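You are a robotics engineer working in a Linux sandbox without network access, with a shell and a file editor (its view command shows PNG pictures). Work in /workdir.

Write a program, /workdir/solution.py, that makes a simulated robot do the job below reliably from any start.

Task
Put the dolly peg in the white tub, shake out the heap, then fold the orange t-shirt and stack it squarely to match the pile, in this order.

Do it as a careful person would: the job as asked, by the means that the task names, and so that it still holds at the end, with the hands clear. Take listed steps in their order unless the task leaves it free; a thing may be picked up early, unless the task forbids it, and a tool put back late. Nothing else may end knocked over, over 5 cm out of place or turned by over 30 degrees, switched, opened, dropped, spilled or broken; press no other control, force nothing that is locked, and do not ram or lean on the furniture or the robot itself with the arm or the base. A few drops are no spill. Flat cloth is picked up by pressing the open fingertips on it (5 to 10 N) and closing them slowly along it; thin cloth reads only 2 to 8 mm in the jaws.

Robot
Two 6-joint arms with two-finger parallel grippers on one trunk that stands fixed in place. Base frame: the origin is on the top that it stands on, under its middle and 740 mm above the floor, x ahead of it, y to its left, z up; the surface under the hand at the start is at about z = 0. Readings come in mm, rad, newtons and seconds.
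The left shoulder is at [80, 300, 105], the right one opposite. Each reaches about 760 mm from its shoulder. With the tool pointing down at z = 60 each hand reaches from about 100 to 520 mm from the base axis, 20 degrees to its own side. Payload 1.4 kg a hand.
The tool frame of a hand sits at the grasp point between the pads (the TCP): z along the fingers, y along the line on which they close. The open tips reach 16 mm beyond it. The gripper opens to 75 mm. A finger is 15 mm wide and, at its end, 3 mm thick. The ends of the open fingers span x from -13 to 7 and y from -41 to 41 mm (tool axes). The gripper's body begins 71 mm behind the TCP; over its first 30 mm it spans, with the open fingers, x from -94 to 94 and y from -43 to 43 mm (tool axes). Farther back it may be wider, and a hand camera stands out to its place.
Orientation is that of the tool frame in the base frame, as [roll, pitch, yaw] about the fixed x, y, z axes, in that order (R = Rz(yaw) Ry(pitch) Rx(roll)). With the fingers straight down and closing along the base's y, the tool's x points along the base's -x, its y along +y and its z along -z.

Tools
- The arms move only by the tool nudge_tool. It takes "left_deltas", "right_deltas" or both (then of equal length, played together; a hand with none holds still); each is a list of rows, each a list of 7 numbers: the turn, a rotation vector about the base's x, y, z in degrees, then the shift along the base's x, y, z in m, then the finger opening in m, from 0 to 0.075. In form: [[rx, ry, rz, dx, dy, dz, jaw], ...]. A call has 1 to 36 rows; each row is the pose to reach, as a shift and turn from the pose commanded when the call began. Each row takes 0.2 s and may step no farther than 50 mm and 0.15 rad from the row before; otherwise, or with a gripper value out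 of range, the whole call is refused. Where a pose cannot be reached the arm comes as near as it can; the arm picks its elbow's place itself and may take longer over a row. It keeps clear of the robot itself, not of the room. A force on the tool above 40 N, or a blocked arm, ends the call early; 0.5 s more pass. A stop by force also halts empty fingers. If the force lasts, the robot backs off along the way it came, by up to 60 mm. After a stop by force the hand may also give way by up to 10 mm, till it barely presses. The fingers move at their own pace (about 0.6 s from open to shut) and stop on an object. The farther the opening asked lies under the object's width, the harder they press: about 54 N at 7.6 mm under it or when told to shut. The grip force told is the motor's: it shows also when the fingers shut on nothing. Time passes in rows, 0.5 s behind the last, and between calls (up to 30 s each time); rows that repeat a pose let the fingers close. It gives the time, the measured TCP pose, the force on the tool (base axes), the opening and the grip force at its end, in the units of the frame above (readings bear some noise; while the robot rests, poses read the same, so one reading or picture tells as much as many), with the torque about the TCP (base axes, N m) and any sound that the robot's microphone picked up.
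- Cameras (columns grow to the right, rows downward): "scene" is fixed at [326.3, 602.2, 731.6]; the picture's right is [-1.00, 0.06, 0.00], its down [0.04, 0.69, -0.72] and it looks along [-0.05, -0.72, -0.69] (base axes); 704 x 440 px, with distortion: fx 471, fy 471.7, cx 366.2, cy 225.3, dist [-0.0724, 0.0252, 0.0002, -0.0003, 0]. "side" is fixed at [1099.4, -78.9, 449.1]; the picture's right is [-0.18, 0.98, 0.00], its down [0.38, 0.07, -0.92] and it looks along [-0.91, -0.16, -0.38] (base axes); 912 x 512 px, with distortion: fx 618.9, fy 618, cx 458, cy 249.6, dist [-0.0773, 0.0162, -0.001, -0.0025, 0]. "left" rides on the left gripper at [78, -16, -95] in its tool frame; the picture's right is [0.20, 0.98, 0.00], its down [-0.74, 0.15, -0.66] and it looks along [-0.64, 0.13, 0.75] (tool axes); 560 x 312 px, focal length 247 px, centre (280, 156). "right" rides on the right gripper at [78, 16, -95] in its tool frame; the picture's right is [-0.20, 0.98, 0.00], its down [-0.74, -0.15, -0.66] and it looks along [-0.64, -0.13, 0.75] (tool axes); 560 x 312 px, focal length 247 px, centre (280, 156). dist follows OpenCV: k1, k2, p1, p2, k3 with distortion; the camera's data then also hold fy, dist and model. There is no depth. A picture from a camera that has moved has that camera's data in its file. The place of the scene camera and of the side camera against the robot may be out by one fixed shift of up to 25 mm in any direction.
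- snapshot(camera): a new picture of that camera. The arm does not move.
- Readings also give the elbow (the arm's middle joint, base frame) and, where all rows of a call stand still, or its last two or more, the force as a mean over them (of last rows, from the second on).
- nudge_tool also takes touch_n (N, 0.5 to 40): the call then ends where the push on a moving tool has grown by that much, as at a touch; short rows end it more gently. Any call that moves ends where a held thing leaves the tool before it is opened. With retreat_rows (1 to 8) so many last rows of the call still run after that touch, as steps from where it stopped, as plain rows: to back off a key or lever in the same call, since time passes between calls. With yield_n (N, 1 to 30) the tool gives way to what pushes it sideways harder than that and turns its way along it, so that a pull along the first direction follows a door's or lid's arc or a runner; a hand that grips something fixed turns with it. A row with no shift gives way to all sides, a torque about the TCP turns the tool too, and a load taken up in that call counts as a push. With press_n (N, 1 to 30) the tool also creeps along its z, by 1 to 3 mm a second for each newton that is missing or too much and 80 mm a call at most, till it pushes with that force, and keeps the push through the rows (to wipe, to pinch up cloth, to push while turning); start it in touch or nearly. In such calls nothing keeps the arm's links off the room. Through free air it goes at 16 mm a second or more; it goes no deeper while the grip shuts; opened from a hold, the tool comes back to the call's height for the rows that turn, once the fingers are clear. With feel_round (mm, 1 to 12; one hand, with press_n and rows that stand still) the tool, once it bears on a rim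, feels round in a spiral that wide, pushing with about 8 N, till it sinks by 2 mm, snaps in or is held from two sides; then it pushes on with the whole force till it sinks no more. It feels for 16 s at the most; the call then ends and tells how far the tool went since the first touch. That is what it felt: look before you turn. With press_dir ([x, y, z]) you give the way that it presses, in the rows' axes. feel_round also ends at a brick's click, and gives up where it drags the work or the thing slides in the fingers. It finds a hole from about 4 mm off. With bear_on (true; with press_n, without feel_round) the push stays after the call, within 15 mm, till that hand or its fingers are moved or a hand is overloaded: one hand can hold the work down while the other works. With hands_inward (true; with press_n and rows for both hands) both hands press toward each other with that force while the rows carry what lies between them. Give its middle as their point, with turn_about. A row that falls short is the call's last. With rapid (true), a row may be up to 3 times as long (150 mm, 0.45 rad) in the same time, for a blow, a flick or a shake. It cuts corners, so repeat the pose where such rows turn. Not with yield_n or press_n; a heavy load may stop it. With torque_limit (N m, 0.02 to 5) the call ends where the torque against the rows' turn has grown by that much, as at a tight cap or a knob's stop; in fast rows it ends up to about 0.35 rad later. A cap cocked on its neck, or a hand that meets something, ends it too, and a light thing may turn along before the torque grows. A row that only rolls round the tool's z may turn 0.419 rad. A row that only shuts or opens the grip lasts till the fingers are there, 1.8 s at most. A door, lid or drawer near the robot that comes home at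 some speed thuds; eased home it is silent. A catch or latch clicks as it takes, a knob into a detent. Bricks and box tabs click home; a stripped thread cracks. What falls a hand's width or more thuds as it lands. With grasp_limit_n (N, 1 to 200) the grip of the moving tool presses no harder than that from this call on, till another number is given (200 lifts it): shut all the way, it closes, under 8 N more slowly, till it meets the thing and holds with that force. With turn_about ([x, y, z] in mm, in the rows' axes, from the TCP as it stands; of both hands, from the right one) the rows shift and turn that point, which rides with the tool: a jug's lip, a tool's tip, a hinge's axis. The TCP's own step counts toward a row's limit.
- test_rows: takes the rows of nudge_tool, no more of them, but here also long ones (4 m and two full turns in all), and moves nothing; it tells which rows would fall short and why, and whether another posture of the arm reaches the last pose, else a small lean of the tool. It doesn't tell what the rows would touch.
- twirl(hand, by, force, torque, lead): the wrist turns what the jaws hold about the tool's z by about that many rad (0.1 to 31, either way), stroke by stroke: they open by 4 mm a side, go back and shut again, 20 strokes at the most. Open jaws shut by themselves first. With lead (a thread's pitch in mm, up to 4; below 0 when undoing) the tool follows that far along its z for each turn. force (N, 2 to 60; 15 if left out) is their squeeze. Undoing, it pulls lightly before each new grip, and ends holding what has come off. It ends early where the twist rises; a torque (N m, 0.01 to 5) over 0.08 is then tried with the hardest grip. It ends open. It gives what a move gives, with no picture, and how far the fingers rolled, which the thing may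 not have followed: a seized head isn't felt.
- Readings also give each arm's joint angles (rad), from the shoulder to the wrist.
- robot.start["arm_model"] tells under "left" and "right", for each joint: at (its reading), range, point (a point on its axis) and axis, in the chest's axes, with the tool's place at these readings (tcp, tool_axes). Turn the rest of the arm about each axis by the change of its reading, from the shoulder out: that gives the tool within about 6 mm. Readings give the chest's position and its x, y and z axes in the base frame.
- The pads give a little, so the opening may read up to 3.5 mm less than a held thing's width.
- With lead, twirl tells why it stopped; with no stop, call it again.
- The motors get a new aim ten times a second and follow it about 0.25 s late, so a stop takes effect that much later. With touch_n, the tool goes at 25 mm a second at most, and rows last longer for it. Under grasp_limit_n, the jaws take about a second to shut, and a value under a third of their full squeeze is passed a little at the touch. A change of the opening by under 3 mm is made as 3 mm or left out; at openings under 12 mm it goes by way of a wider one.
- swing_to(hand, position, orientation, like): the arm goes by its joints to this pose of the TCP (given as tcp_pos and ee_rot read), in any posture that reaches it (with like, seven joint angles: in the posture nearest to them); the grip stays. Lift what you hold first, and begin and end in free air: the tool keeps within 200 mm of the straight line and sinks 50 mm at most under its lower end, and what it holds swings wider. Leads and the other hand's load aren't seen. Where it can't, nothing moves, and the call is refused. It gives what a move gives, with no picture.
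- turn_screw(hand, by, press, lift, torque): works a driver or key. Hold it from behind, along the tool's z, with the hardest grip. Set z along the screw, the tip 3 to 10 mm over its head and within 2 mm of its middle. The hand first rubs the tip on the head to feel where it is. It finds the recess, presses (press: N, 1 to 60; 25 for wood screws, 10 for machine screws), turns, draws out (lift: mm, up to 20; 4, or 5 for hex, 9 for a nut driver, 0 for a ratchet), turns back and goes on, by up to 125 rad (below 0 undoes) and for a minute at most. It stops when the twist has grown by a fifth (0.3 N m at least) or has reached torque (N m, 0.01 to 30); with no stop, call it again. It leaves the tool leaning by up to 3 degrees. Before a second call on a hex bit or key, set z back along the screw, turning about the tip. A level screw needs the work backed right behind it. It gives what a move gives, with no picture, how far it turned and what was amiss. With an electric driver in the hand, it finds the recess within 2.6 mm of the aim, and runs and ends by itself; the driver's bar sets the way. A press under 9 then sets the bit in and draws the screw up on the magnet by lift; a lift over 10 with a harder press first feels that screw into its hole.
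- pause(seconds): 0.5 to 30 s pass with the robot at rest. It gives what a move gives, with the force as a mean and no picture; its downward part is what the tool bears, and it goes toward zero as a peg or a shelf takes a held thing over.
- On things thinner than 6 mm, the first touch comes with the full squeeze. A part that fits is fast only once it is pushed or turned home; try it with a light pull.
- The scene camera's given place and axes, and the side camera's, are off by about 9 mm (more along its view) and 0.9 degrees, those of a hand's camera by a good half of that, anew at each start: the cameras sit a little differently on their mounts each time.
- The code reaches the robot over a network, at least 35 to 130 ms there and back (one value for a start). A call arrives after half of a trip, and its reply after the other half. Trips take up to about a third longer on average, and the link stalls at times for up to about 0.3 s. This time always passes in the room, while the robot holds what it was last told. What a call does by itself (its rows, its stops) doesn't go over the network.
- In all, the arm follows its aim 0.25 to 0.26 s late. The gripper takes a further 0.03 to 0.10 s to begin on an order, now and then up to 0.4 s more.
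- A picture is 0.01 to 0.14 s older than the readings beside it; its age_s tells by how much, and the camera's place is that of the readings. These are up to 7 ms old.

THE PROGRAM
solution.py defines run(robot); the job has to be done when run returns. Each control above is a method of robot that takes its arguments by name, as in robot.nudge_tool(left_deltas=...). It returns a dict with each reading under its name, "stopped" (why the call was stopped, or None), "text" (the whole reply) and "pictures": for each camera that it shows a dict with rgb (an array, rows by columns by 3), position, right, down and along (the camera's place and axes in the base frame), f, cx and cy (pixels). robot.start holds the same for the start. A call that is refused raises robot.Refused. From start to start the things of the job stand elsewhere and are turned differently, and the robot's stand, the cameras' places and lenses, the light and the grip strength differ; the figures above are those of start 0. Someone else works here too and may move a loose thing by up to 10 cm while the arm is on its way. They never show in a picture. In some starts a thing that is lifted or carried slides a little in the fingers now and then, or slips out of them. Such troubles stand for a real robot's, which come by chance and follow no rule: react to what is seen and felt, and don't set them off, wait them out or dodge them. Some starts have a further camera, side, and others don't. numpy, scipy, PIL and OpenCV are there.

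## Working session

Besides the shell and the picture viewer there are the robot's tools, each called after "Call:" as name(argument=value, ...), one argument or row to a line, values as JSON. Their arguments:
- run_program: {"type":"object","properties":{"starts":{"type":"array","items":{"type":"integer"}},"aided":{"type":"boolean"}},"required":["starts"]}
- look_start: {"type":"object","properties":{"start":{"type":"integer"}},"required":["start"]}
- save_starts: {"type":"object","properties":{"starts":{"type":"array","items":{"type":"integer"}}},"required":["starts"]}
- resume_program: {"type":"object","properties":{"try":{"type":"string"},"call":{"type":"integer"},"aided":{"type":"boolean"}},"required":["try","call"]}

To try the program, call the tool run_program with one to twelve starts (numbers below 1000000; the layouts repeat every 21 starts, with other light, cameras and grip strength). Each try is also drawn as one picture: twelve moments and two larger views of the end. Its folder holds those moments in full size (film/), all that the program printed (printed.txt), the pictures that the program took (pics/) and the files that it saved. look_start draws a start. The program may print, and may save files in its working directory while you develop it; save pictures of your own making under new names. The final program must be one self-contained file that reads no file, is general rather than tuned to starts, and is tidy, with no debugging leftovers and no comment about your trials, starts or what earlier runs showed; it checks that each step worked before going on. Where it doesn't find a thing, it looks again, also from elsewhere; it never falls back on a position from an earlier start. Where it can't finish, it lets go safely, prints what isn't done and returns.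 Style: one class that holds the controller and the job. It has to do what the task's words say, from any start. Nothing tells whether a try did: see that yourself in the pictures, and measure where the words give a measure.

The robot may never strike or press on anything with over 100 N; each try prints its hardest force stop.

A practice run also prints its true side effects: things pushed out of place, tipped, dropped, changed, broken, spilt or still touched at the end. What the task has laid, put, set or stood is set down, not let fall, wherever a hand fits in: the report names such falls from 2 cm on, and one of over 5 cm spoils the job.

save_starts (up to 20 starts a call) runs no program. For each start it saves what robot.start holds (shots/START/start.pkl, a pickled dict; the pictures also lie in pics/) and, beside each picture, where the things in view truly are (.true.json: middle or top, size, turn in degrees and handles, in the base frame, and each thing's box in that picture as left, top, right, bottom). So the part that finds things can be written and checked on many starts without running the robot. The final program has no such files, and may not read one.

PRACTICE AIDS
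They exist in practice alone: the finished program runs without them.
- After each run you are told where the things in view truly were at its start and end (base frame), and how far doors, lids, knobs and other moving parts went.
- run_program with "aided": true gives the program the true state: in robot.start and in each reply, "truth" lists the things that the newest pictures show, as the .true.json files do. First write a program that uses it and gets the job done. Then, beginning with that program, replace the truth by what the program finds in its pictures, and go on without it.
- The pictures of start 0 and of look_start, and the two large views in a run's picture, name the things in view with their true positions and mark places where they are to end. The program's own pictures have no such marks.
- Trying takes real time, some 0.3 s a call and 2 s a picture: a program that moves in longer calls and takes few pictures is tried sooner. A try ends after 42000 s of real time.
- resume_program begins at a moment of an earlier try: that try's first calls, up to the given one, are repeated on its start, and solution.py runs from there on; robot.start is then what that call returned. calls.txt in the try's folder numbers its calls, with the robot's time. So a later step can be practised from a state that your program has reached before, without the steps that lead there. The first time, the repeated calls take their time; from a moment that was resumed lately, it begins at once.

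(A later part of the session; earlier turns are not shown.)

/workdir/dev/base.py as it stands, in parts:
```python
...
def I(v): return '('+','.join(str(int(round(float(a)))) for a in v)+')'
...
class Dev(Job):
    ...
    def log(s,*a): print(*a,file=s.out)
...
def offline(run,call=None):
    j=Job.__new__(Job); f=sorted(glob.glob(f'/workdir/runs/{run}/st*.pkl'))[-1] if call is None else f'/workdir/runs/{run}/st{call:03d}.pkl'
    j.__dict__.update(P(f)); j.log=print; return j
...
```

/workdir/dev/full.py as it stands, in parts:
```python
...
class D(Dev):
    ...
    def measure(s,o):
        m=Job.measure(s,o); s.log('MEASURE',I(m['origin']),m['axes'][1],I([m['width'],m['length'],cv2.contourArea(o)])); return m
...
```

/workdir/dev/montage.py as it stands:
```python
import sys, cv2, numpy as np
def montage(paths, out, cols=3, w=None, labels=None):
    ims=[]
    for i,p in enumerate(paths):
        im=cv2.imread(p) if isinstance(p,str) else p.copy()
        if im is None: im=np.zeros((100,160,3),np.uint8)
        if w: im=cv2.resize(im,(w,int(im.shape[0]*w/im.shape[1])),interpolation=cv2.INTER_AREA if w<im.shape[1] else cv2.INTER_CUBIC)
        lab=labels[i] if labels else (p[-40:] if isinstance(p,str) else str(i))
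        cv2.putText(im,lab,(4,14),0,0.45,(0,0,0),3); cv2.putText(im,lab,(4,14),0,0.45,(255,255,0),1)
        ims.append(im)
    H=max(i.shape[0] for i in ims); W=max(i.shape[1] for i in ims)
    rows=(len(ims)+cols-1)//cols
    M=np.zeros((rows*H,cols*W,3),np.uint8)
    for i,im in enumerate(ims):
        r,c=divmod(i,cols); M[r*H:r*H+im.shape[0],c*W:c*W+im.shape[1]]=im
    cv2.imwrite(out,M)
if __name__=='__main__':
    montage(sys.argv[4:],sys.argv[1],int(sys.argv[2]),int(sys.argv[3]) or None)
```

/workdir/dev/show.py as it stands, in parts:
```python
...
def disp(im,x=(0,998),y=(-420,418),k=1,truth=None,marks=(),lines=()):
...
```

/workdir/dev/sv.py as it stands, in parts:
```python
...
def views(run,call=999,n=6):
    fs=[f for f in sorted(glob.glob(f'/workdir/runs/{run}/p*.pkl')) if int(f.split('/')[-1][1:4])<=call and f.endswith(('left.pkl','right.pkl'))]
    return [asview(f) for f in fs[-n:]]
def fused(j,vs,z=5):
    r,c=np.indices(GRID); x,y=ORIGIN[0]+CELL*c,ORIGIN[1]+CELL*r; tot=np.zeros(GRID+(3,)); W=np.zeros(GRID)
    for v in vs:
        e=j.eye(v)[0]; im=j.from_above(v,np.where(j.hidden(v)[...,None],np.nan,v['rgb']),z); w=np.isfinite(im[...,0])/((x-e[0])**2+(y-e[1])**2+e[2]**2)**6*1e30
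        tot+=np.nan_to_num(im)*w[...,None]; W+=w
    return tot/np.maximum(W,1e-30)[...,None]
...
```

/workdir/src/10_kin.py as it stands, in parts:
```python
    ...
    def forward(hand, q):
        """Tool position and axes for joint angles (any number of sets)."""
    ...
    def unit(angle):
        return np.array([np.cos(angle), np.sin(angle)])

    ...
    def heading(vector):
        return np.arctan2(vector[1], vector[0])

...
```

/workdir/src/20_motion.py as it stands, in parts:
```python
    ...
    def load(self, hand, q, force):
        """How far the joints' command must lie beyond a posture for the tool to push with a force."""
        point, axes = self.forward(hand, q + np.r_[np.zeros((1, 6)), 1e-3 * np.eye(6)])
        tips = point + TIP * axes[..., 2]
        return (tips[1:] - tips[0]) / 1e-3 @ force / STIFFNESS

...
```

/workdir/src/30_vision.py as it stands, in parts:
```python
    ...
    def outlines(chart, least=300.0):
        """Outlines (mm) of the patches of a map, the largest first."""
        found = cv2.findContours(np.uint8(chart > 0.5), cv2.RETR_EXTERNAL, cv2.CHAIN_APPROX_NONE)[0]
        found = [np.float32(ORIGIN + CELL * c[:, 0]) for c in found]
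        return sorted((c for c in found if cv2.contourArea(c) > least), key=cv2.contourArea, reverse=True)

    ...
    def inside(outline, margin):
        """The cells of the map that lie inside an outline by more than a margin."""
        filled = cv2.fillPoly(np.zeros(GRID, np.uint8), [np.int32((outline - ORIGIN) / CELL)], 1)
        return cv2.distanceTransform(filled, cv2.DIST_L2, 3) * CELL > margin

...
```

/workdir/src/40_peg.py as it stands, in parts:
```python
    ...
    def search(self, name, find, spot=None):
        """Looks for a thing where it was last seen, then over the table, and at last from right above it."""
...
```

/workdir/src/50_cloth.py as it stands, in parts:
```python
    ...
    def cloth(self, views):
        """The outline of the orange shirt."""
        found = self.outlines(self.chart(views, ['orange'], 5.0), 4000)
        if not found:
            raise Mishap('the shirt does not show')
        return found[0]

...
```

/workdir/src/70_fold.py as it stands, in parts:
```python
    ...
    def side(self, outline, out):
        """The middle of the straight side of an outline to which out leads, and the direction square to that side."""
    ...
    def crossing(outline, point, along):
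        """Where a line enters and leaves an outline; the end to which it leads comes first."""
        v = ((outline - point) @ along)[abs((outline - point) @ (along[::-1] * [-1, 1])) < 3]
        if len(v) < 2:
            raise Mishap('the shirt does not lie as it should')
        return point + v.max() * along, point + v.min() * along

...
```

View /workdir/view/b.png

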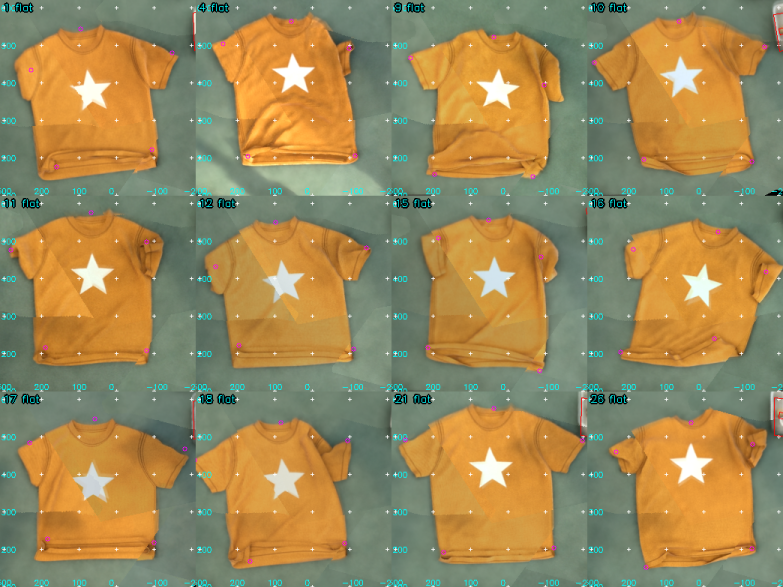

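View /workdir/view/a.png

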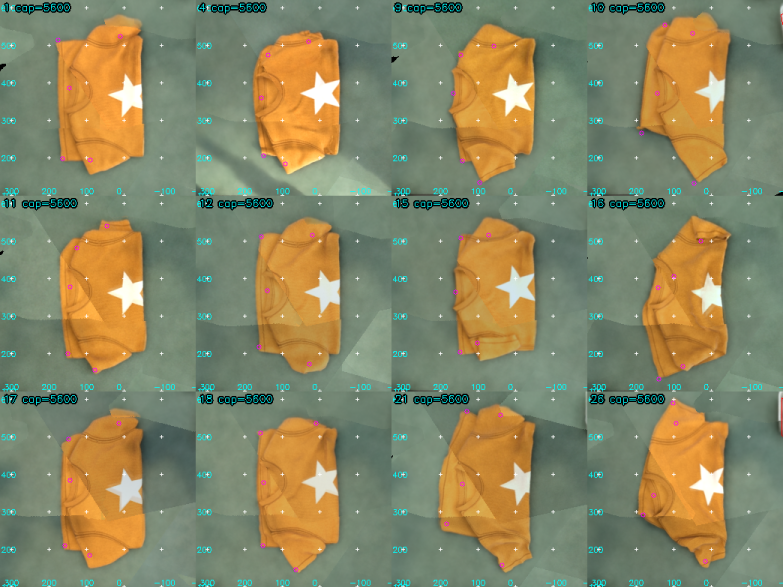

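```bash
cd /workdir; ls runs/055_start4/film; python3 -c "
import cv2; a=cv2.imread('/workdir/runs/055_start4/film.png'); print(a.shape); h=a.shape[0]
import numpy as np
o=[cv2.imread(f'/workdir/runs/055_start{k}/film.png') for k in (4,10,12)]; o=[x[int(x.shape[0]*.6):] for x in o]; w=min(x.shape[1] for x in o); cv2.imwrite('/workdir/view/a.png',np.vstack([x[:,:w] for x in o]))"
```

```text
00_0s.png
01_47s.png
02_81s.png
03_142s.png
04_191s.png
05_284s.png
06_369s.png
07_445s.png
08_454s.png
09_494s.png
10_556s.png
11_603s.png
(1000, 1280, 3)
```

View /workdir/view/a.png

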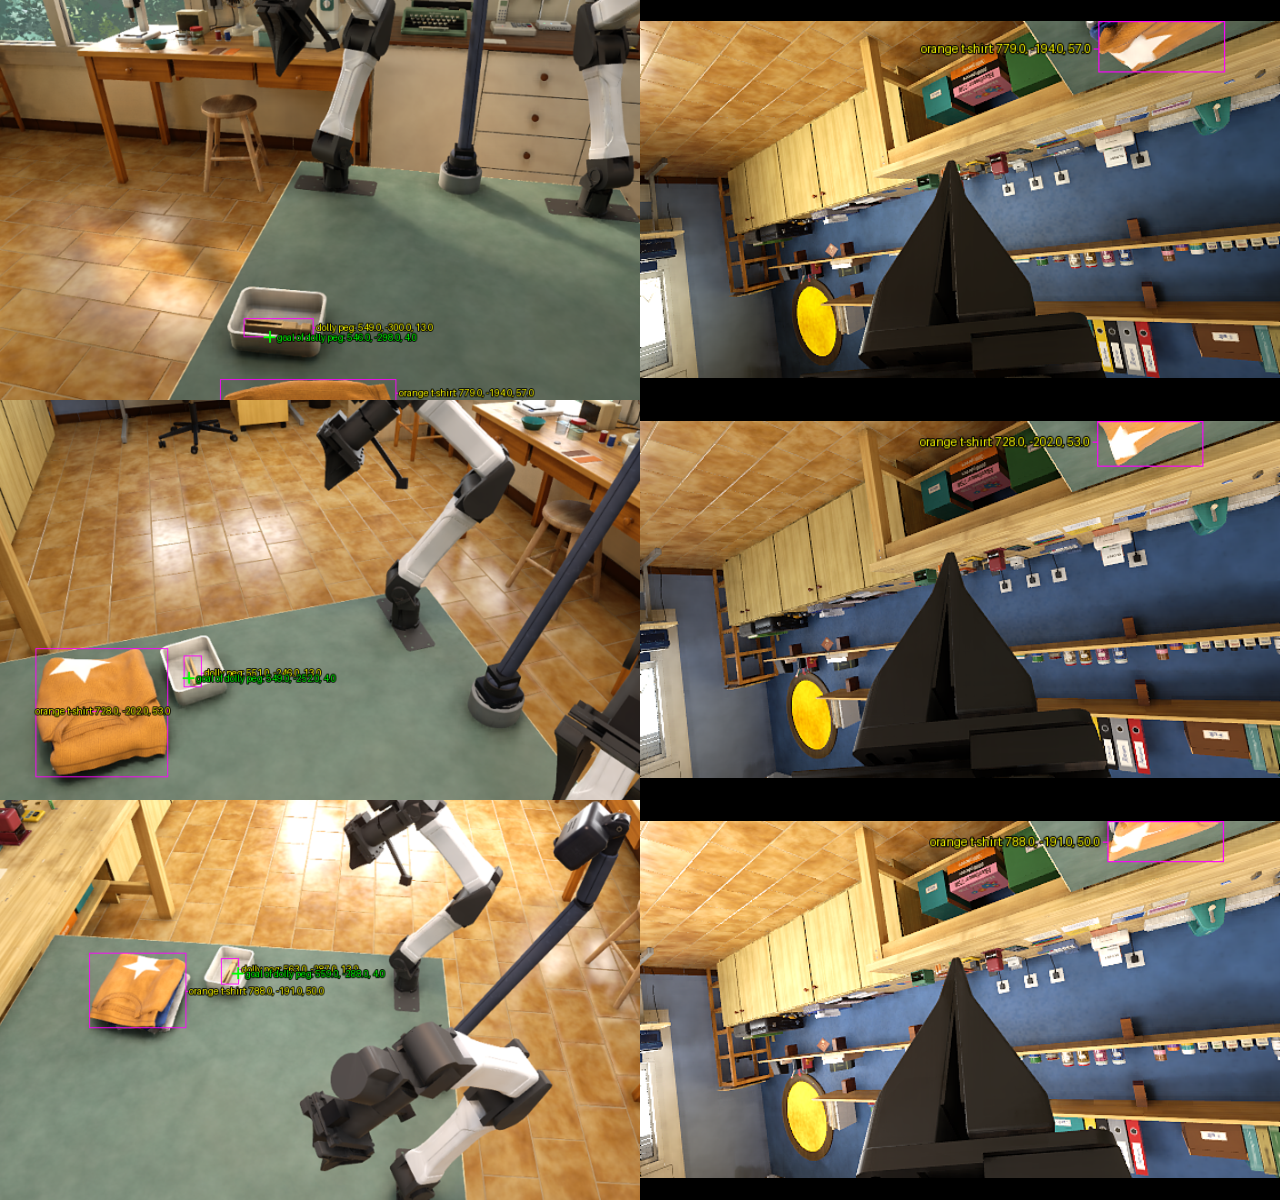

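```bash
cd /workdir; cat > dev/top.py <<'E'
import sys; sys.path.insert(0,'/workdir/dev')
from sv import *
import re
def nums(s): return [np.array(eval(m),float) for m in re.findall(r'\([-\d,]+\)',s)]
for run in sys.argv[1:]:
  for d in sorted(glob.glob(f'/workdir/runs/{run}_*'),key=lambda d:int(d.split('start')[-1].split('_')[0])):
    r=d.split('/')[-1]; L=open(d+'/log.txt').read().split('\n')
    for i,l in enumerate(L):
        if not re.match(r'RELEASE \d+ halve',l): continue
        own=[x for x in L[:i] if x.startswith('    own')]; aft=[x for x in L[i:] if x.startswith('    own')]; m=[x for x in L[:i] if x.startswith('MEASURE')][-1]
        if not own or not aft: continue
        own=nums(own[-1]); aft=nums(aft[0]); pin=[x for x in L[:i] if 'pinch<take_line' in x]; k=int(pin[-2][1:].split(']')[0]); k0=int(pin[-3][1:].split(']')[0])
        D_=[]
        with open(d+'/dyn.pkl','rb') as f:
            try:
                while 1: D_.append(pickle.load(f))
            except EOFError: pass
        D_=dict(D_); j=offline(r,k); T=[]
        for kk in (k0,k):
            T.append([(lambda p,A:p+16*A[:,2])(*j.forward(h,D_[kk][h][1]+j.error[h][:6])) for h in HANDS])
        a,b=T[1][0][:2],T[1][1][:2]; n=(a-b)[::-1]*[1,-1]; n/=np.linalg.norm(n)
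        o,ah=nums(m)[0],np.array(re.search(r'\[(.*)\]',m)[1].split(),float); wl=nums(m)[-1]; line=o+(wl[1]-207)*ah
        fold=np.sort([p[1] for p in aft[5:9]])[:2].mean(); low=np.sort([p[1] for p in aft[5:9]])[2:].mean()
        print(r,'seen w,l',I(wl[:2]),'collar-neck %.0f'%((o+wl[1]*ah-own[4][:2])@n),'neck-grasp %.0f'%((own[4][:2]-a)@n),'hem-grasp',I([(a-own[e][:2])@n for e in (0,1)]),'miss',I([(t[:2]-line)@ah for t in T[0]]),I([(t[:2]-line)@ah for t in T[1]]),'span %.0f'%np.linalg.norm(a-b),'w',re.findall(r'w=([\d.]+)',pin[-1]),'| top %.0f'%(aft[4][1]-fold),'hem',I([aft[e][1]-fold for e in (0,1)]),'box %.0f'%(low-fold),'fold %.0f'%fold)
E
python3 dev/top.py 055
```

```text
055_start1 seen w,l (326,395) collar-neck 5 neck-grasp 203 hem-grasp (152,141) miss (-3,0) (-2,0) span 281 w ['3.7', '3.3'] | top 186 hem (204,215) box 210 fold -39
055_start4 seen w,l (310,397) collar-neck 16 neck-grasp 192 hem-grasp (162,173) miss (0,-3) (-1,-1) span 251 w ['3.1', '4.1'] | top 204 hem (196,184) box 198 fold -46
055_start9 seen w,l (308,393) collar-neck 19 neck-grasp 190 hem-grasp (183,177) miss (-4,-1) (-5,2) span 263 w ['2.9', '2.7'] | top 187 hem (163,167) box 141 fold -21
055_start10 seen w,l (310,430) collar-neck 25 neck-grasp 176 hem-grasp (199,187) miss (2,0) (16,0) span 310 w ['1.9', '3.8'] | top 186 hem (227,165) box 198 fold -41
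055_start11 seen w,l (314,402) collar-neck 0 neck-grasp 206 hem-grasp (150,163) miss (0,0) (2,-1) span 278 w ['2.8', '3.0'] | top 174 hem (180,156) box 172 fold -30
055_start12 seen w,l (320,391) collar-neck 4 neck-grasp 203 hem-grasp (112,157) miss (1,0) (1,-1) span 280 w ['4.0', '4.0'] | top 160 hem (180,174) box 177 fold -18
055_start15 seen w,l (316,401) collar-neck 10 neck-grasp 199 hem-grasp (145,199) miss (-2,-2) (-1,-3) span 262 w ['3.2', '2.9'] | top 202 hem (190,188) box 190 fold -41
055_start16 seen w,l (314,390) collar-neck 33 neck-grasp 174 hem-grasp (148,111) miss (-3,2) (-4,6) span 282 w ['3.0', '2.4'] | top 188 hem (186,146) box 144 fold -46
055_start17 seen w,l (322,373) collar-neck -1 neck-grasp 209 hem-grasp (105,128) miss (-2,-2) (-2,0) span 285 w ['3.8', '3.8'] | top 179 hem (193,183) box 190 fold -35
055_start18 seen w,l (311,384) collar-neck 10 neck-grasp 199 hem-grasp (161,135) miss (-2,-1) (-1,-2) span 255 w ['2.7', '3.1'] | top 198 hem (198,204) box 202 fold -46
055_start21 seen w,l (316,419) collar-neck 6 neck-grasp 189 hem-grasp (202,174) miss (15,-1) (25,1) span 315 w ['2.0', '3.5'] | top 192 hem (234,180) box 210 fold -50
055_start26 seen w,l (302,419) collar-neck 43 neck-grasp 158 hem-grasp (245,136) miss (7,0) (18,-1) span 297 w ['2.2', '3.8'] | top 196 hem (224,136) box 184 fold -42
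```

```bash
cd /workdir; for k in 21 26 10 1 4; do echo "-- $k"; n=$(grep -a -n 'RELEASE.*halve' runs/055_start$k/log.txt | head -1 | cut -d: -f1); head -$n runs/055_start$k/log.txt | tail -16 | grep -av '^     >' | cut -c1-170 | grep -a 'take_line\|refind\|MEAS'; done
cat > /tmp/t.py <<'E'
import sys; sys.path.insert(0,'/workdir/dev')
from sv import *
import re
for k in (21,26,10,1,4):
    r=f'055_start{k}'; L=open(f'/workdir/runs/{r}/log.txt').read().split('\n'); i=[i for i,l in enumerate(L) if re.match(r'RELEASE \d+ halve',l)][0]
    c=int([x for x in L[:i] if 'pinch<take_line' in x][-3][1:].split(']')[0]); j=offline(r,c)
    for h in HANDS: print(k,h,j.goal[h],j.aim(h)[1].T.round(2).tolist())
E
python3 /tmp/t.py
```

```text
-- 21
MEASURE (164,36) [1.   0.02] (316,419,140818)
MEASURE (164,36) [1.   0.02] (316,419,140818)
[175] pinch<take_line t=242/2137  |l (374,189,70) e(0,1,0) F(0,-1,2) w=75.0 |r (381,-101,71) e(3,-1,1) F(1,1,2) w=75.0
    refind left (373,206) (15,28)
    refind right (378,-118) (1,-4)
[178] pinch<take_line t=244/2140  |l (391,219,51) e(3,3,1) F(0,0,2) w=42.0 |r (381,-104,51) e(2,0,0) F(0,1,2) w=42.2
[179] pinch<take_line t=246/2153  |l (388,219,18) e(7,1,9) F(2,-1,9) w=41.8 |r (378,-106,17) e(6,3,10) F(-1,1,10) w=42.2
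[180] pinch<take_line t=247/2165  |l (387,219,17) e(6,1,9) F(-1,-1,10) w=41.8 |r (378,-105,17) e(7,3,12) F(1,1,10) w=42.2
[181] pinch<take_line t=254/2289  |l (397,217,17) e(16,-1,10) F(1,-1,9) w=2.0 |r (380,-105,16) e(8,4,11) F(-1,0,10) w=3.5
[182] pinch<take_line t=255/2303  |l (392,218,36) e(4,2,-5) F(1,0,-1) w=2.0 |r (380,-106,33) e(1,-2,-7) F(1,0,-2) w=3.5
-- 26
MEASURE (154,37) [ 0.99 -0.15] (302,419,125376)
MEASURE (154,37) [ 0.99 -0.15] (302,419,125376)
[204] pinch<take_line t=284/3068  |l (389,163,70) e(2,-1,-1) F(1,0,2) w=74.9 |r (346,-113,68) e(0,0,-3) F(-1,0,2) w=74.9
    refind left (389,182) (13,24)
    refind right (343,-130) (2,4)
[207] pinch<take_line t=286/3071  |l (403,189,51) e(3,1,0) F(0,0,1) w=42.2 |r (351,-107,51) e(3,1,0) F(1,0,2) w=42.2
[208] pinch<take_line t=287/3081  |l (399,190,18) e(7,0,10) F(-2,0,6) w=42.2 |r (346,-110,20) e(6,3,12) F(2,0,10) w=42.2
[209] pinch<take_line t=288/3090  |l (399,190,18) e(7,0,10) F(-3,-2,7) w=42.2 |r (346,-110,20) e(6,3,10) F(0,-1,10) w=42.2
[210] pinch<take_line t=295/3183  |l (409,188,18) e(16,-3,10) F(0,-2,7) w=2.2 |r (345,-110,20) e(5,3,11) F(0,-1,8) w=4.2
[211] pinch<take_line t=296/3196  |l (403,190,36) e(3,2,-5) F(1,-1,-2) w=2.2 |r (347,-108,36) e(-1,0,-5) F(0,0,-2) w=3.8
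-- 10
MEASURE (158,34) [ 1.   -0.01] (310,430,133946)
MEASURE (158,34) [ 1.   -0.01] (310,430,133946)
[176] pinch<take_line t=227/2128  |l (386,231,68) e(3,1,-2) F(1,0,1) w=75.0 |r (382,-83,70) e(3,-1,0) F(3,1,1) w=75.0
    refind left (383,248) (3,2)
    refind right (380,-100) (0,0)
[179] pinch<take_line t=228/2131  |l (389,232,50) e(3,0,-1) F(1,0,2) w=41.6 |r (382,-83,51) e(2,-1,1) F(-1,-1,2) w=41.6
[180] pinch<take_line t=230/2147  |l (384,234,17) e(6,0,8) F(0,-1,8) w=41.4 |r (380,-84,18) e(7,3,12) F(2,0,9) w=41.6
[181] pinch<take_line t=231/2159  |l (385,233,17) e(6,0,9) F(-2,0,9) w=41.4 |r (380,-84,18) e(7,3,12) F(2,-1,10) w=41.6
[182] pinch<take_line t=242/2370  |l (398,233,17) e(20,-1,10) F(-2,0,8) w=1.9 |r (380,-84,18) e(7,3,12) F(0,0,10) w=3.8
[183] pinch<take_line t=243/2387  |l (390,234,36) e(5,2,-4) F(1,0,-2) w=1.9 |r (383,-82,37) e(3,0,-4) F(1,0,-2) w=3.8
-- 1
MEASURE (158,43) [0.99 0.13] (326,395,130058)
MEASURE (158,43) [0.99 0.13] (326,395,130058)
[227] pinch<take_line t=310/3014  |l (326,206,68) e(1,0,-3) F(1,1,1) w=75.0 |r (365,-72,75) e(2,0,4) F(1,0,2) w=75.0
    refind left (323,224) (-1,4)
    refind right (365,-90) (1,0)
[230] pinch<take_line t=311/3016  |l (326,209,51) e(1,-2,0) F(0,-1,2) w=42.2 |r (365,-73,49) e(1,-1,-1) F(0,0,1) w=42.0
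[231] pinch<take_line t=313/3024  |l (321,212,15) e(4,-1,4) F(0,0,6) w=42.2 |r (362,-74,20) e(5,4,13) F(2,2,12) w=42.2
[232] pinch<take_line t=314/3032  |l (322,212,15) e(5,-1,7) F(-1,-2,11) w=42.0 |r (362,-73,20) e(5,4,12) F(0,0,9) w=42.2
[233] pinch<take_line t=321/3123  |l (323,212,15) e(6,-1,7) F(0,-1,11) w=3.7 |r (363,-74,20) e(6,4,12) F(0,0,8) w=5.3
[234] pinch<take_line t=322/3141  |l (323,213,41) e(-2,2,1) F(0,-2,0) w=3.7 |r (362,-74,36) e(-2,-2,-4) F(0,0,-2) w=3.3
-- 4
MEASURE (184,39) [1.   0.05] (310,397,118880)
MEASURE (184,39) [1.   0.05] (310,397,118880)
[232] pinch<take_line t=311/2994  |l (369,188,67) e(1,-1,-3) F(0,0,1) w=74.8 |r (381,-76,70) e(1,0,-1) F(4,1,2) w=75.1
    refind left (366,206) (2,-6)
    refind right (381,-94) (-2,4)
[235] pinch<take_line t=313/2996  |l (371,183,50) e(2,1,0) F(1,1,1) w=41.8 |r (380,-73,51) e(2,-1,0) F(1,-1,2) w=42.2
[236] pinch<take_line t=314/3008  |l (367,183,22) e(6,-2,13) F(0,0,13) w=41.8 |r (378,-74,20) e(7,3,14) F(2,1,11) w=42.2
[237] pinch<take_line t=315/3015  |l (367,184,23) e(6,-1,10) F(-1,1,5) w=41.8 |r (378,-74,20) e(6,3,12) F(0,0,10) w=42.2
[238] pinch<take_line t=322/3090  |l (366,184,23) e(5,-1,10) F(0,1,3) w=3.1 |r (379,-74,20) e(7,3,13) F(0,0,7) w=4.4
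[239] pinch<take_line t=323/3097  |l (367,184,37) e(-1,2,-4) F(1,0,-1) w=3.1 |r (379,-75,34) e(1,-3,-6) F(1,0,-1) w=4.1
21 left [ 0.26  0.33  1.9   0.89  1.33 -1.29] [[-0.02, 0.97, -0.24], [1.0, 0.02, -0.04], [-0.03, -0.24, -0.97]]
21 right [ 0.56  0.44  1.75  0.87  1.36 -1.02] [[0.01, -0.97, -0.22], [-1.0, -0.02, 0.04], [-0.04, 0.22, -0.97]]
26 left [ 0.32  0.4   1.8   0.94  1.33 -1.39] [[0.13, 0.96, -0.24], [0.99, -0.15, -0.04], [-0.07, -0.23, -0.97]]
26 right [ 0.59  0.33  1.89  0.79  1.39 -0.82] [[-0.15, -0.96, -0.22], [-0.99, 0.15, 0.03], [0.0, 0.22, -0.98]]
10 left [ 0.21  0.31  1.92  0.89  1.33 -1.36] [[0.0, 0.97, -0.24], [1.0, -0.01, -0.04], [-0.04, -0.24, -0.97]]
10 right [ 0.6   0.48  1.68  0.88  1.37 -0.94] [[-0.02, -0.97, -0.22], [-1.0, 0.01, 0.04], [-0.03, 0.22, -0.97]]
1 left [ 0.33  0.1   2.18  0.78  1.35 -1.09] [[-0.14, 0.96, -0.23], [0.99, 0.14, -0.03], [0.0, -0.23, -0.97]]
1 right [ 0.65  0.46  1.71  0.89  1.35 -1.04] [[0.12, -0.97, -0.23], [-0.99, -0.13, 0.04], [-0.07, 0.22, -0.97]]
4 left [ 0.37  0.28  1.94  0.86  1.34 -1.14] [[-0.06, 0.97, -0.23], [1.0, 0.05, -0.04], [-0.02, -0.23, -0.97]]
4 right [ 0.63  0.5   1.65  0.9   1.36 -0.98] [[0.04, -0.97, -0.22], [-1.0, -0.05, 0.04], [-0.05, 0.22, -0.97]]
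```

```bash
cd /workdir; cat dev/show.py | head -40; cat > dev/star.py <<'E'
import sys; sys.path.insert(0,'/workdir/dev')
from sv import *
import re
def nums(s): return [np.array(eval(m),float) for m in re.findall(r'\([-\d,]+\)',s)]
def star(j,views,outline):
    chart=np.nan_to_num(j.chart(views,['white','pale'],8.0))*j.inside(cv2.convexHull(outline),0)
    f=j.outlines(chart,500)
    if not f: return None
    return ORIGIN+CELL*np.argwhere(j.inside(f[0],0))[:,::-1]
ims=[];labs=[]
for run in sys.argv[1:]:
  for d in sorted(glob.glob(f'/workdir/runs/{run}_*'),key=lambda d:int(d.split('start')[-1].split('_')[0])):
    r=d.split('/')[-1]; L=open(d+'/log.txt').read().split('\n')
    for i,l in enumerate(L):
        if not re.match(r'RELEASE \d+ halve',l): continue
        for stage,c in (('f',[int(x.split()[1]) for x in L[:i] if x.startswith('LOOK')][-1:]),('h',[int(x.split()[1]) for x in L[i:] if x.startswith('LOOK')][:1])):
            if not c or stage!=os.environ.get('W','f'): continue
            j=offline(r,c[0]); vs=views(r,c[0],6); o=j.cloth(vs); s=star(j,vs,o)
            own=[x for x in (L[:i] if stage=='f' else L[i:]) if x.startswith('    own')]; own=nums(own[-1 if stage=='f' else 0]) if own else [np.zeros(3)]*5
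            if s is None: print(r,'none'); continue
            cen=s.mean(0); z=(s-cen)@[1,1j]; ang=np.angle((z**5).sum())/5
            if stage=='f':
                m=j.measure(o); a=j.unit(ang); n=a[::-1]*[-1,1]
                print(r,'area',len(s)*4,'cen',I(cen),'ang %.0f'%np.degrees(ang),'q %.2f'%(abs((z**5).sum())/(abs(z)**5).sum()),'axis %.0f'%np.degrees(j.heading(m['axes'][1])),'neck',I([(own[4][:2]-cen)@a,(own[4][:2]-cen)@n]),'collar %.0f'%((m['origin']+m['length']*m['axes'][1]-cen)@a))
                pts=[cen,cen-55*a+170*n,cen-55*a-170*n]; ims.append(disp(fused(j,vs),(130,600),(-190,290),.8,vs[-1]['truth'],pts,[np.array(pts[1:])]))
            else:
                mid,out=j.side(o,j.unit(-PI/2)); al=out[::-1]*[-1,1]; old=np.mean(j.crossing(o,mid-30*out,al),0)
                print(r,'area',len(s)*4,'star-old %.0f'%((cen-old)@al),'neck-star %.0f'%((own[4][:2]-cen)@al),'neck-old %.0f'%((own[4][:2]-old)@al),'tip-fold %.0f'%((mid-s)@out).max(),'neck-fold %.0f'%((mid-own[4][:2])@out))
                ims.append(disp(fused(j,vs),(120,600),(-110,260),.8,vs[-1]['truth'],[cen,old],[]))
            labs.append(r)
montage(ims,'/workdir/view/a.png',min(len(ims),4 if os.environ.get('W','f')=='f' else 6),None,labs)
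E
W=h python3 dev/star.py 055; python3 dev/star.py 055
```

```text
"""show.py z x0,x1 y0,y1 scale files... : rectified views (x up, y left) with truth"""
import sys; sys.path.insert(0,'/workdir/dev')
from base import *
from montage import montage
def disp(im,x=(0,998),y=(-420,418),k=1,truth=None,marks=(),lines=()):
    im=np.nan_to_num(im); im=np.uint8(np.clip(im if im.ndim==3 else np.dstack([im*255]*3),0,255))
    im=im[int((y[0]+420)/2):int((y[1]+420)/2)+1,int(x[0]/2):int(x[1]/2)+1].transpose(1,0,2)[::-1,::-1,::-1]
    im=cv2.resize(im,None,fx=k,fy=k,interpolation=cv2.INTER_CUBIC).copy()
    px=lambda p:(int(((y[1]-p[1])/2+.5)*k),int(((x[1]-p[0])/2+.5)*k))
    for X in range(0,1000,100):
        cv2.putText(im,str(X),(1,px((X,0))[1]+4),0,0.33,(255,255,0),1)
        for Y in range(-400,401,100): cv2.drawMarker(im,px((X,Y)),(255,255,255),0,4,1)
    for Y in range(-400,401,100): cv2.putText(im,str(Y),(px((0,Y))[0]-10,im.shape[0]-3),0,0.33,(255,255,0),1)
    for t in truth or []:
        if 'own_corners' in t:
            for c in t['own_corners']+[t['neck']]: cv2.circle(im,px(c),3,(255,0,255),1)
        elif 'centre' in t and t['centre'][2]>-10:
            R=Job.euler('ZYX',np.radians(t['yaw']),0,0)[:2,:2]; c=np.array([[1,1],[1,-1],[-1,-1],[-1,1]])*np.array(t['size'][:2])/2@R.T+t['centre'][:2]
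            cv2.polylines(im,[np.array([px(p) for p in c])],True,(0,0,255),1)
    for m in marks: cv2.drawMarker(im,px(m),(255,0,0),1,9,2)
    for l in lines: cv2.polylines(im,[np.array([px(p) for p in l])],True,(255,0,0),1)
    return im
def draw(f,z,x,y,k):
    j=offline(f.split('/')[-2]); v=asview(f)
    return disp(j.from_above(v,v['rgb'],z),x,y,k,v['truth'])
if __name__=='__main__':
    a=sys.argv; ims=[draw(f,float(a[1]),eval(a[2]),eval(a[3]),float(a[4])) for f in a[5:]]
    montage(ims,'/workdir/view/a.png',min(len(ims),max(1,1650//ims[0].shape[1])),None,[f[-24:-4] for f in a[5:]])
055_start1 area 4324 star-old -19 neck-star 28 neck-old 9 tip-fold 88 neck-fold 194
055_start4 area 4716 star-old 9 neck-star -9 neck-old 0 tip-fold 99 neck-fold 208
055_start9 area 4716 star-old 0 neck-star 3 neck-old 4 tip-fold 109 neck-fold 215
055_start10 area 3864 star-old 16 neck-star -11 neck-old 6 tip-fold 79 neck-fold 182
055_start11 area 4572 star-old -19 neck-star 27 neck-old 8 tip-fold 94 neck-fold 195
055_start12 area 4708 star-old -4 neck-star 6 neck-old 2 tip-fold 91 neck-fold 194
055_start15 area 4904 star-old 9 neck-star -8 neck-old 1 tip-fold 102 neck-fold 212
055_start16 area 3840 star-old -12 neck-star 26 neck-old 14 tip-fold 83 neck-fold 175
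055_start17 area 4904 star-old -23 neck-star 35 neck-old 12 tip-fold 98 neck-fold 193
055_start18 area 4636 star-old 5 neck-star 9 neck-old 14 tip-fold 91 neck-fold 196
055_start21 area 3820 star-old 18 neck-star -6 neck-old 12 tip-fold 79 neck-fold 183
055_start26 area 4260 star-old 21 neck-star -31 neck-old -10 tip-fold 90 neck-fold 189
055_start1 area 4384 cen (376,67) ang 7 q 0.82 axis 8 neck (170,8) collar 175
055_start4 area 4504 cen (420,48) ang 3 q 0.82 axis 3 neck (145,1) collar 161
055_start9 area 4432 cen (380,27) ang -4 q 0.82 axis -4 neck (142,22) collar 160
055_start10 area 4536 cen (413,56) ang 7 q 0.83 axis -1 neck (152,-7) collar 170
055_start11 area 4556 cen (407,63) ang 1 q 0.83 axis 2 neck (169,1) collar 169
055_start12 area 4992 cen (388,76) ang 7 q 0.81 axis 7 neck (165,2) collar 170
055_start15 area 4748 cen (398,36) ang -1 q 0.83 axis -1 neck (158,19) collar 168
055_start16 area 4724 cen (378,8) ang -12 q 0.77 axis -2 neck (153,-14) collar 173
055_start17 area 4652 cen (375,62) ang 3 q 0.75 axis 2 neck (173,-12) collar 172
055_start18 area 4664 cen (383,74) ang 5 q 0.82 axis 5 neck (156,-4) collar 164
055_start21 area 4572 cen (413,43) ang 3 q 0.82 axis 1 neck (164,-14) collar 170
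055_start26 area 4628 cen (422,33) ang 1 q 0.80 axis -8 neck (116,-2) collar 144
```

View /workdir/view/a.png

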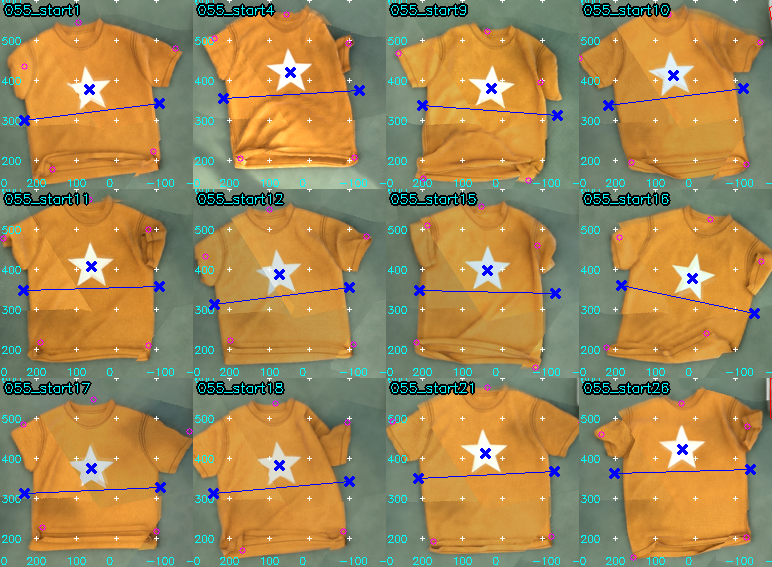

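```bash
cd /workdir; ls; wc -l src/*.py; cat src/00_head.py src/90_job.py
```

```text
backup
dev
pics
queue.txt
runs
shots
solution.py
src
start0
view
   92 src/00_head.py
  134 src/10_kin.py
  158 src/20_motion.py
  220 src/30_vision.py
  117 src/40_peg.py
  152 src/50_cloth.py
  173 src/60_unfold.py
   86 src/70_fold.py
  145 src/80_pile.py
  109 src/90_job.py
 1386 total
"""Peg into the tub, then shake out, fold and stack the t-shirt. Units are mm and rad."""
import re

import cv2
import numpy as np
from scipy.ndimage import map_coordinates
from scipy.optimize import least_squares
from scipy.spatial.transform import Rotation

PI = np.pi
UP = np.array([0.0, 0.0, 1.0])
HANDS = ('left', 'right')
SIDE = {'left': 1, 'right': -1}

# Arm geometry.
BASE_X, BASE_Y, SHOULDER_R, SHOULDER_Z = 60.0, 300.0, 20.0, 105.0
UPPER_ARM, FOREARM, BEND, WRIST, HAND, HAND_OFFSET = 264.0, 252.3, 0.2402, 74.4, 165.9, 44.0
LOW = np.array([-2.583, -1.535, 0.035, -1.535, 0.035, -2.059])
HIGH = np.array([3.019, 2.059, 3.054, 1.535, 3.106, 2.059])
FRICTION = np.radians([0.35, 0.85, 1.0, 1.5, 0.95, 0.8])
STIFFNESS = np.array([80, 80, 80, 10, 10, 10]) * 1000.0
TIP, CLEAR = 16.0, 40.0
BODY = np.array([[94, y, z] for y in (-30, 30) for z in (-107, -83)]
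                + [[x, y, -71] for x in (-94, 20) for y in (-43, 43)]
                + [[-94, y, -240] for y in (-35, 35)], float)
# Balls (x, y, z, radius) that fill the gripper, the wrist, the forearm and the upper arm, each in its own axes.
BALLS = [np.array(part, float) for part in (
    [[-4, 0, -7, 18], [-30, 0, -48, 24], [-44, 32, -84, 18], [-44, -36, -84, 18], [-88, 0, -82, 24],
     [-44, 0, -132, 28], [117, -24, -110, 19], [60, -14, -126, 10], [15, -10, -145, 10]],
    [[0, 0, 0, 30], [-45, 0, 0, 28], [-87, 0, -5, 32], [0, 0, -72, 40]],
    [[0, 0, -67, 34], [0, 0, -130, 37], [0, 0, -185, 38], [10, 0, -250, 58]],
    [[0, 0, 170, 45], [0, 0, 90, 45], [0, 0, 0, 55]])]
RADII = np.concatenate(BALLS)[:, 3]
# The same with the room that the hand and the wrist need from their own upper arm.
PADDED = RADII[:13] + np.where(np.arange(13) == 6, 2, 32)
MAST = np.array([[-5.0, 0, 35, 60], [-20, 0, 130, 45], [BASE_X, BASE_Y, 40, 55], [BASE_X, -BASE_Y, 40, 55]])

# Hand cameras.
FOCAL, CENTRE = 247.0, np.array([280.0, 156.0])
APEX = np.array([6.0, 0.0, TIP])
MAT = np.array([112.0, 131.0, 113.0])

# Postures from which a hand's camera overlooks the table; both arms share those for calibration.
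SURVEY = [{'left': [-0.39, -0.36, 1.64, 1.32, 0.69, 1.92], 'right': [0.08, -0.07, 1.52, 1.4, 0.57, 1.9]},
          {'left': [-0.16, -0.04, 1.35, 1.37, 1.04, 1.36], 'right': [-0.13, -0.2, 1.51, 1.38, 1.03, 1.35]},
          {'left': [0.41, -0.04, 1.67, 1.36, 0.98, 1.23], 'right': [0.41, 0.37, 1.25, 0.95, 1.08, 1.4]}]
LOOKOUTS = [(x, y) for x in (500, 700, 300) for y in (-260, -60)]
PARK = [-0.4, -0.5, 1.4, 1.45, 1.57, 0.0]
CALIBRATION = [[0.29, 0.10, 1.45, 1.40, 1.71, -0.67], [0.89, -0.49, 2.14, 1.16, 2.60, -1.70],
               [0.55, 0.55, 0.90, 1.24, 2.34, -1.84], [0.27, -0.15, 1.72, 1.32, 1.22, 0.49],
               [-0.17, -0.26, 1.86, 1.39, 1.25, 1.66], [-0.41, -0.31, 2.01, 1.28, 0.51, 1.82]]

# The table top: roughly its right, left and near edges, and the grid of its map.
TABLE = np.array([-415.0, 398.0, -55.0])
CELL, ORIGIN, GRID = 2.0, np.array([0.0, -420.0]), (420, 500)
# The line (y) along which the shirt is laid out.
MIDDLE = 45.0
# The folded shirt: the length of its top layer from the collar, and the width of its three panels.
TOP_LAYER, PANEL = 207.0, 189.0
# The force (N) with which the fingertips are pressed on cloth, beyond the joints' friction.
PINCH = 5.0
# The pile: its height, what the shirt adds, how its weight spreads, how far off it can be pressed, and with what force (N).
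PILE, PACKET, GYRATION, REACH, PRESS = 42.0, 24.0, 105.0, 712.0, 11.0
# How far the pile is drawn in one stroke.
STROKE = 110.0
# A push on the pile: its length, how far before the pile it begins, its tightest curve, and how the pile resists turning.
SHOVE, STANDOFF, CURVE, SHOVE_GYRATION = 100.0, 50.0, 200.0, 82.0
# The tub's height, and where it and the pile stand while the shirt is stacked.
TUB = 45.0
TUB_ASIDE = {'centre': np.array([225.0, -348.0]), 'along': 0.0}
PILE_NEAR = {'centre': np.array([425.0, -178.0]), 'along': PI / 2}


class Mishap(RuntimeError):
    """A step went wrong in a way that a new look and a new try may mend."""


class Job:
    """The controller of the two arms and the job that they do."""

    def __init__(self, robot):
        self.robot, self.state = robot, robot.start
        self.error = {h: np.zeros(12) for h in HANDS}
        self.table = np.append(TABLE, 0.0)
        self.command = {h: self.reading(h) for h in HANDS}
        self.goal = {h: self.reading(h) for h in HANDS}
        self.lead = {h: np.zeros(6) for h in HANDS}
        self.jaw = {h: 75.0 for h in HANDS}
        self.adrift = set()
        self.fingers, self.balance = {}, {h: np.ones(3) for h in HANDS}
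        self.blocks, self.homes = {}, {}
        self.depth, self.drawn, self.bulge = 0.0, None, 0

    # ---- The job ----

    def fold(self):
        """Flattens the shirt and halves it, until that has worked; after a miss, it grasps a little deeper."""
        for depth in (0.0, 6.0, 10.0, 0.0):
            outline, self.depth = self.flatten(), depth
            try:
                self.halve(outline)
                if self.lies_halved(self.look_at_shirt()[1]):
                    return
            except Mishap:
                self.put_down()
        raise RuntimeError('the shirt could not be halved')

    def on_pile(self, pile):
        """The outline of the shirt as seen from above the pile, in the pile's axes (along, across); empty if none is on it."""
        self.travel({'left': PARK})
        found = self.outlines(self.chart(self.look_down(pile['centre']), ['orange'], PILE + PACKET - 8), 1500)
        axes = np.array([self.unit(pile['along']), self.unit(pile['along'] + PI / 2)])
        return np.float32([(outline - pile['centre']) @ axes.T for outline in found][:1]).reshape(-1, 2)

    def misfit(self, pile):
        """How far an edge of the shirt lies from that of the pile, at the most; infinite if the shirt is not square."""
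        outline = self.on_pile(pile)
        if not len(outline) or cv2.contourArea(cv2.convexHull(outline)) < 0.8 * np.ptp(outline, axis=0).prod():
            return np.inf
        return abs(np.array([outline.max(0), -outline.min(0)]) - [pile['length'] / 2, pile['width'] / 2]).max()

    def stack(self, pile):
        """Lets the halved shirt down on the pile; tells whether it then lies squarely."""
        for depth in (0.0, 6.0, 10.0):
            outline, self.depth = self.look_at_shirt()[1], depth
            if not self.lies_halved(outline):
                break
            try:
                self.lay_on(outline, pile)
                return self.misfit(pile) < 26
            except Mishap:
                self.put_down()
        return False

    def unstack(self, pile):
        """Lifts whatever part of the shirt lies on the pile, and lays the shirt out beside it."""
        top = cv2.boxPoints((pile['centre'], (pile['length'], pile['width']), np.degrees(pile['along'])))
        for _ in range(4):
            self.travel({'left': PARK})
            covered = self.inside(top, 6) & (self.chart(self.look_down(pile['centre']), ['orange'], PILE + 8) > 0.5)
            depth = cv2.distanceTransform(np.uint8(covered), cv2.DIST_L2, 3) * CELL
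            if depth.max() < 8:
                return
            spot = ORIGIN + CELL * np.array(np.unravel_index(depth.argmax(), GRID))[::-1]
            try:
                self.pinch({'right': {'tip': spot, 'offset': 0, 'axes': self.facing(0.1)['right']}}, 45.0, PILE + 8)
                self.carry(self.course([{'right': np.append(spot, z)} for z in (200, 430)]))
            except Mishap:
                pass
            self.put_down()
        raise RuntimeError('the shirt could not be taken off the pile')

    def fold_and_stack(self):
        """Folds the shirt onto the pile, which is brought near past the tub; begins anew where it does not lie squarely."""
        self.homes['pile'] = self.look_at_pile(self.search('pile', self.find_pile))
        for spare in (2, 1, 0):
            self.fold()
            self.travel({'left': PARK})
            self.carry_tub(TUB_ASIDE)
            pile = self.fetch_pile(PILE_NEAR)
            if self.stack(pile):
                return
            if spare:
                self.unstack(pile)
                self.return_pile()
        raise RuntimeError('the shirt does not lie squarely on the pile')

    def put_back(self):
        """Brings the pile and then the tub back to their places."""
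        if 'pile' in self.homes:
            self.return_pile()
            self.carry_tub(self.homes['tub'])
        self.travel(dict.fromkeys(HANDS, PARK))

    def run(self):
        """Does the job; where a step cannot be finished, lets go, tidies up and tells what is not done."""
        steps = [('calibrate the arms', self.calibrate), ('put the peg in the tub', self.put_peg_in_tub),
                 ('shake out, fold and stack the shirt', self.fold_and_stack)]
        for number, (name, step) in enumerate(steps):
            if not self.attempt(step):
                print('Not done:', '; '.join(name for name, _ in steps[number:]))
                break
        if not self.attempt(self.put_back):
            print('Not done: put the pile and the tub back in their places')

    def attempt(self, step):
        try:
            step()
            return True
        except Exception as error:
            print('Stopped:', error)
        try:
            self.put_down()
            self.withdraw()
        except (RuntimeError, self.robot.Refused):
            pass
        return False


def run(robot):
    Job(robot).run()
```

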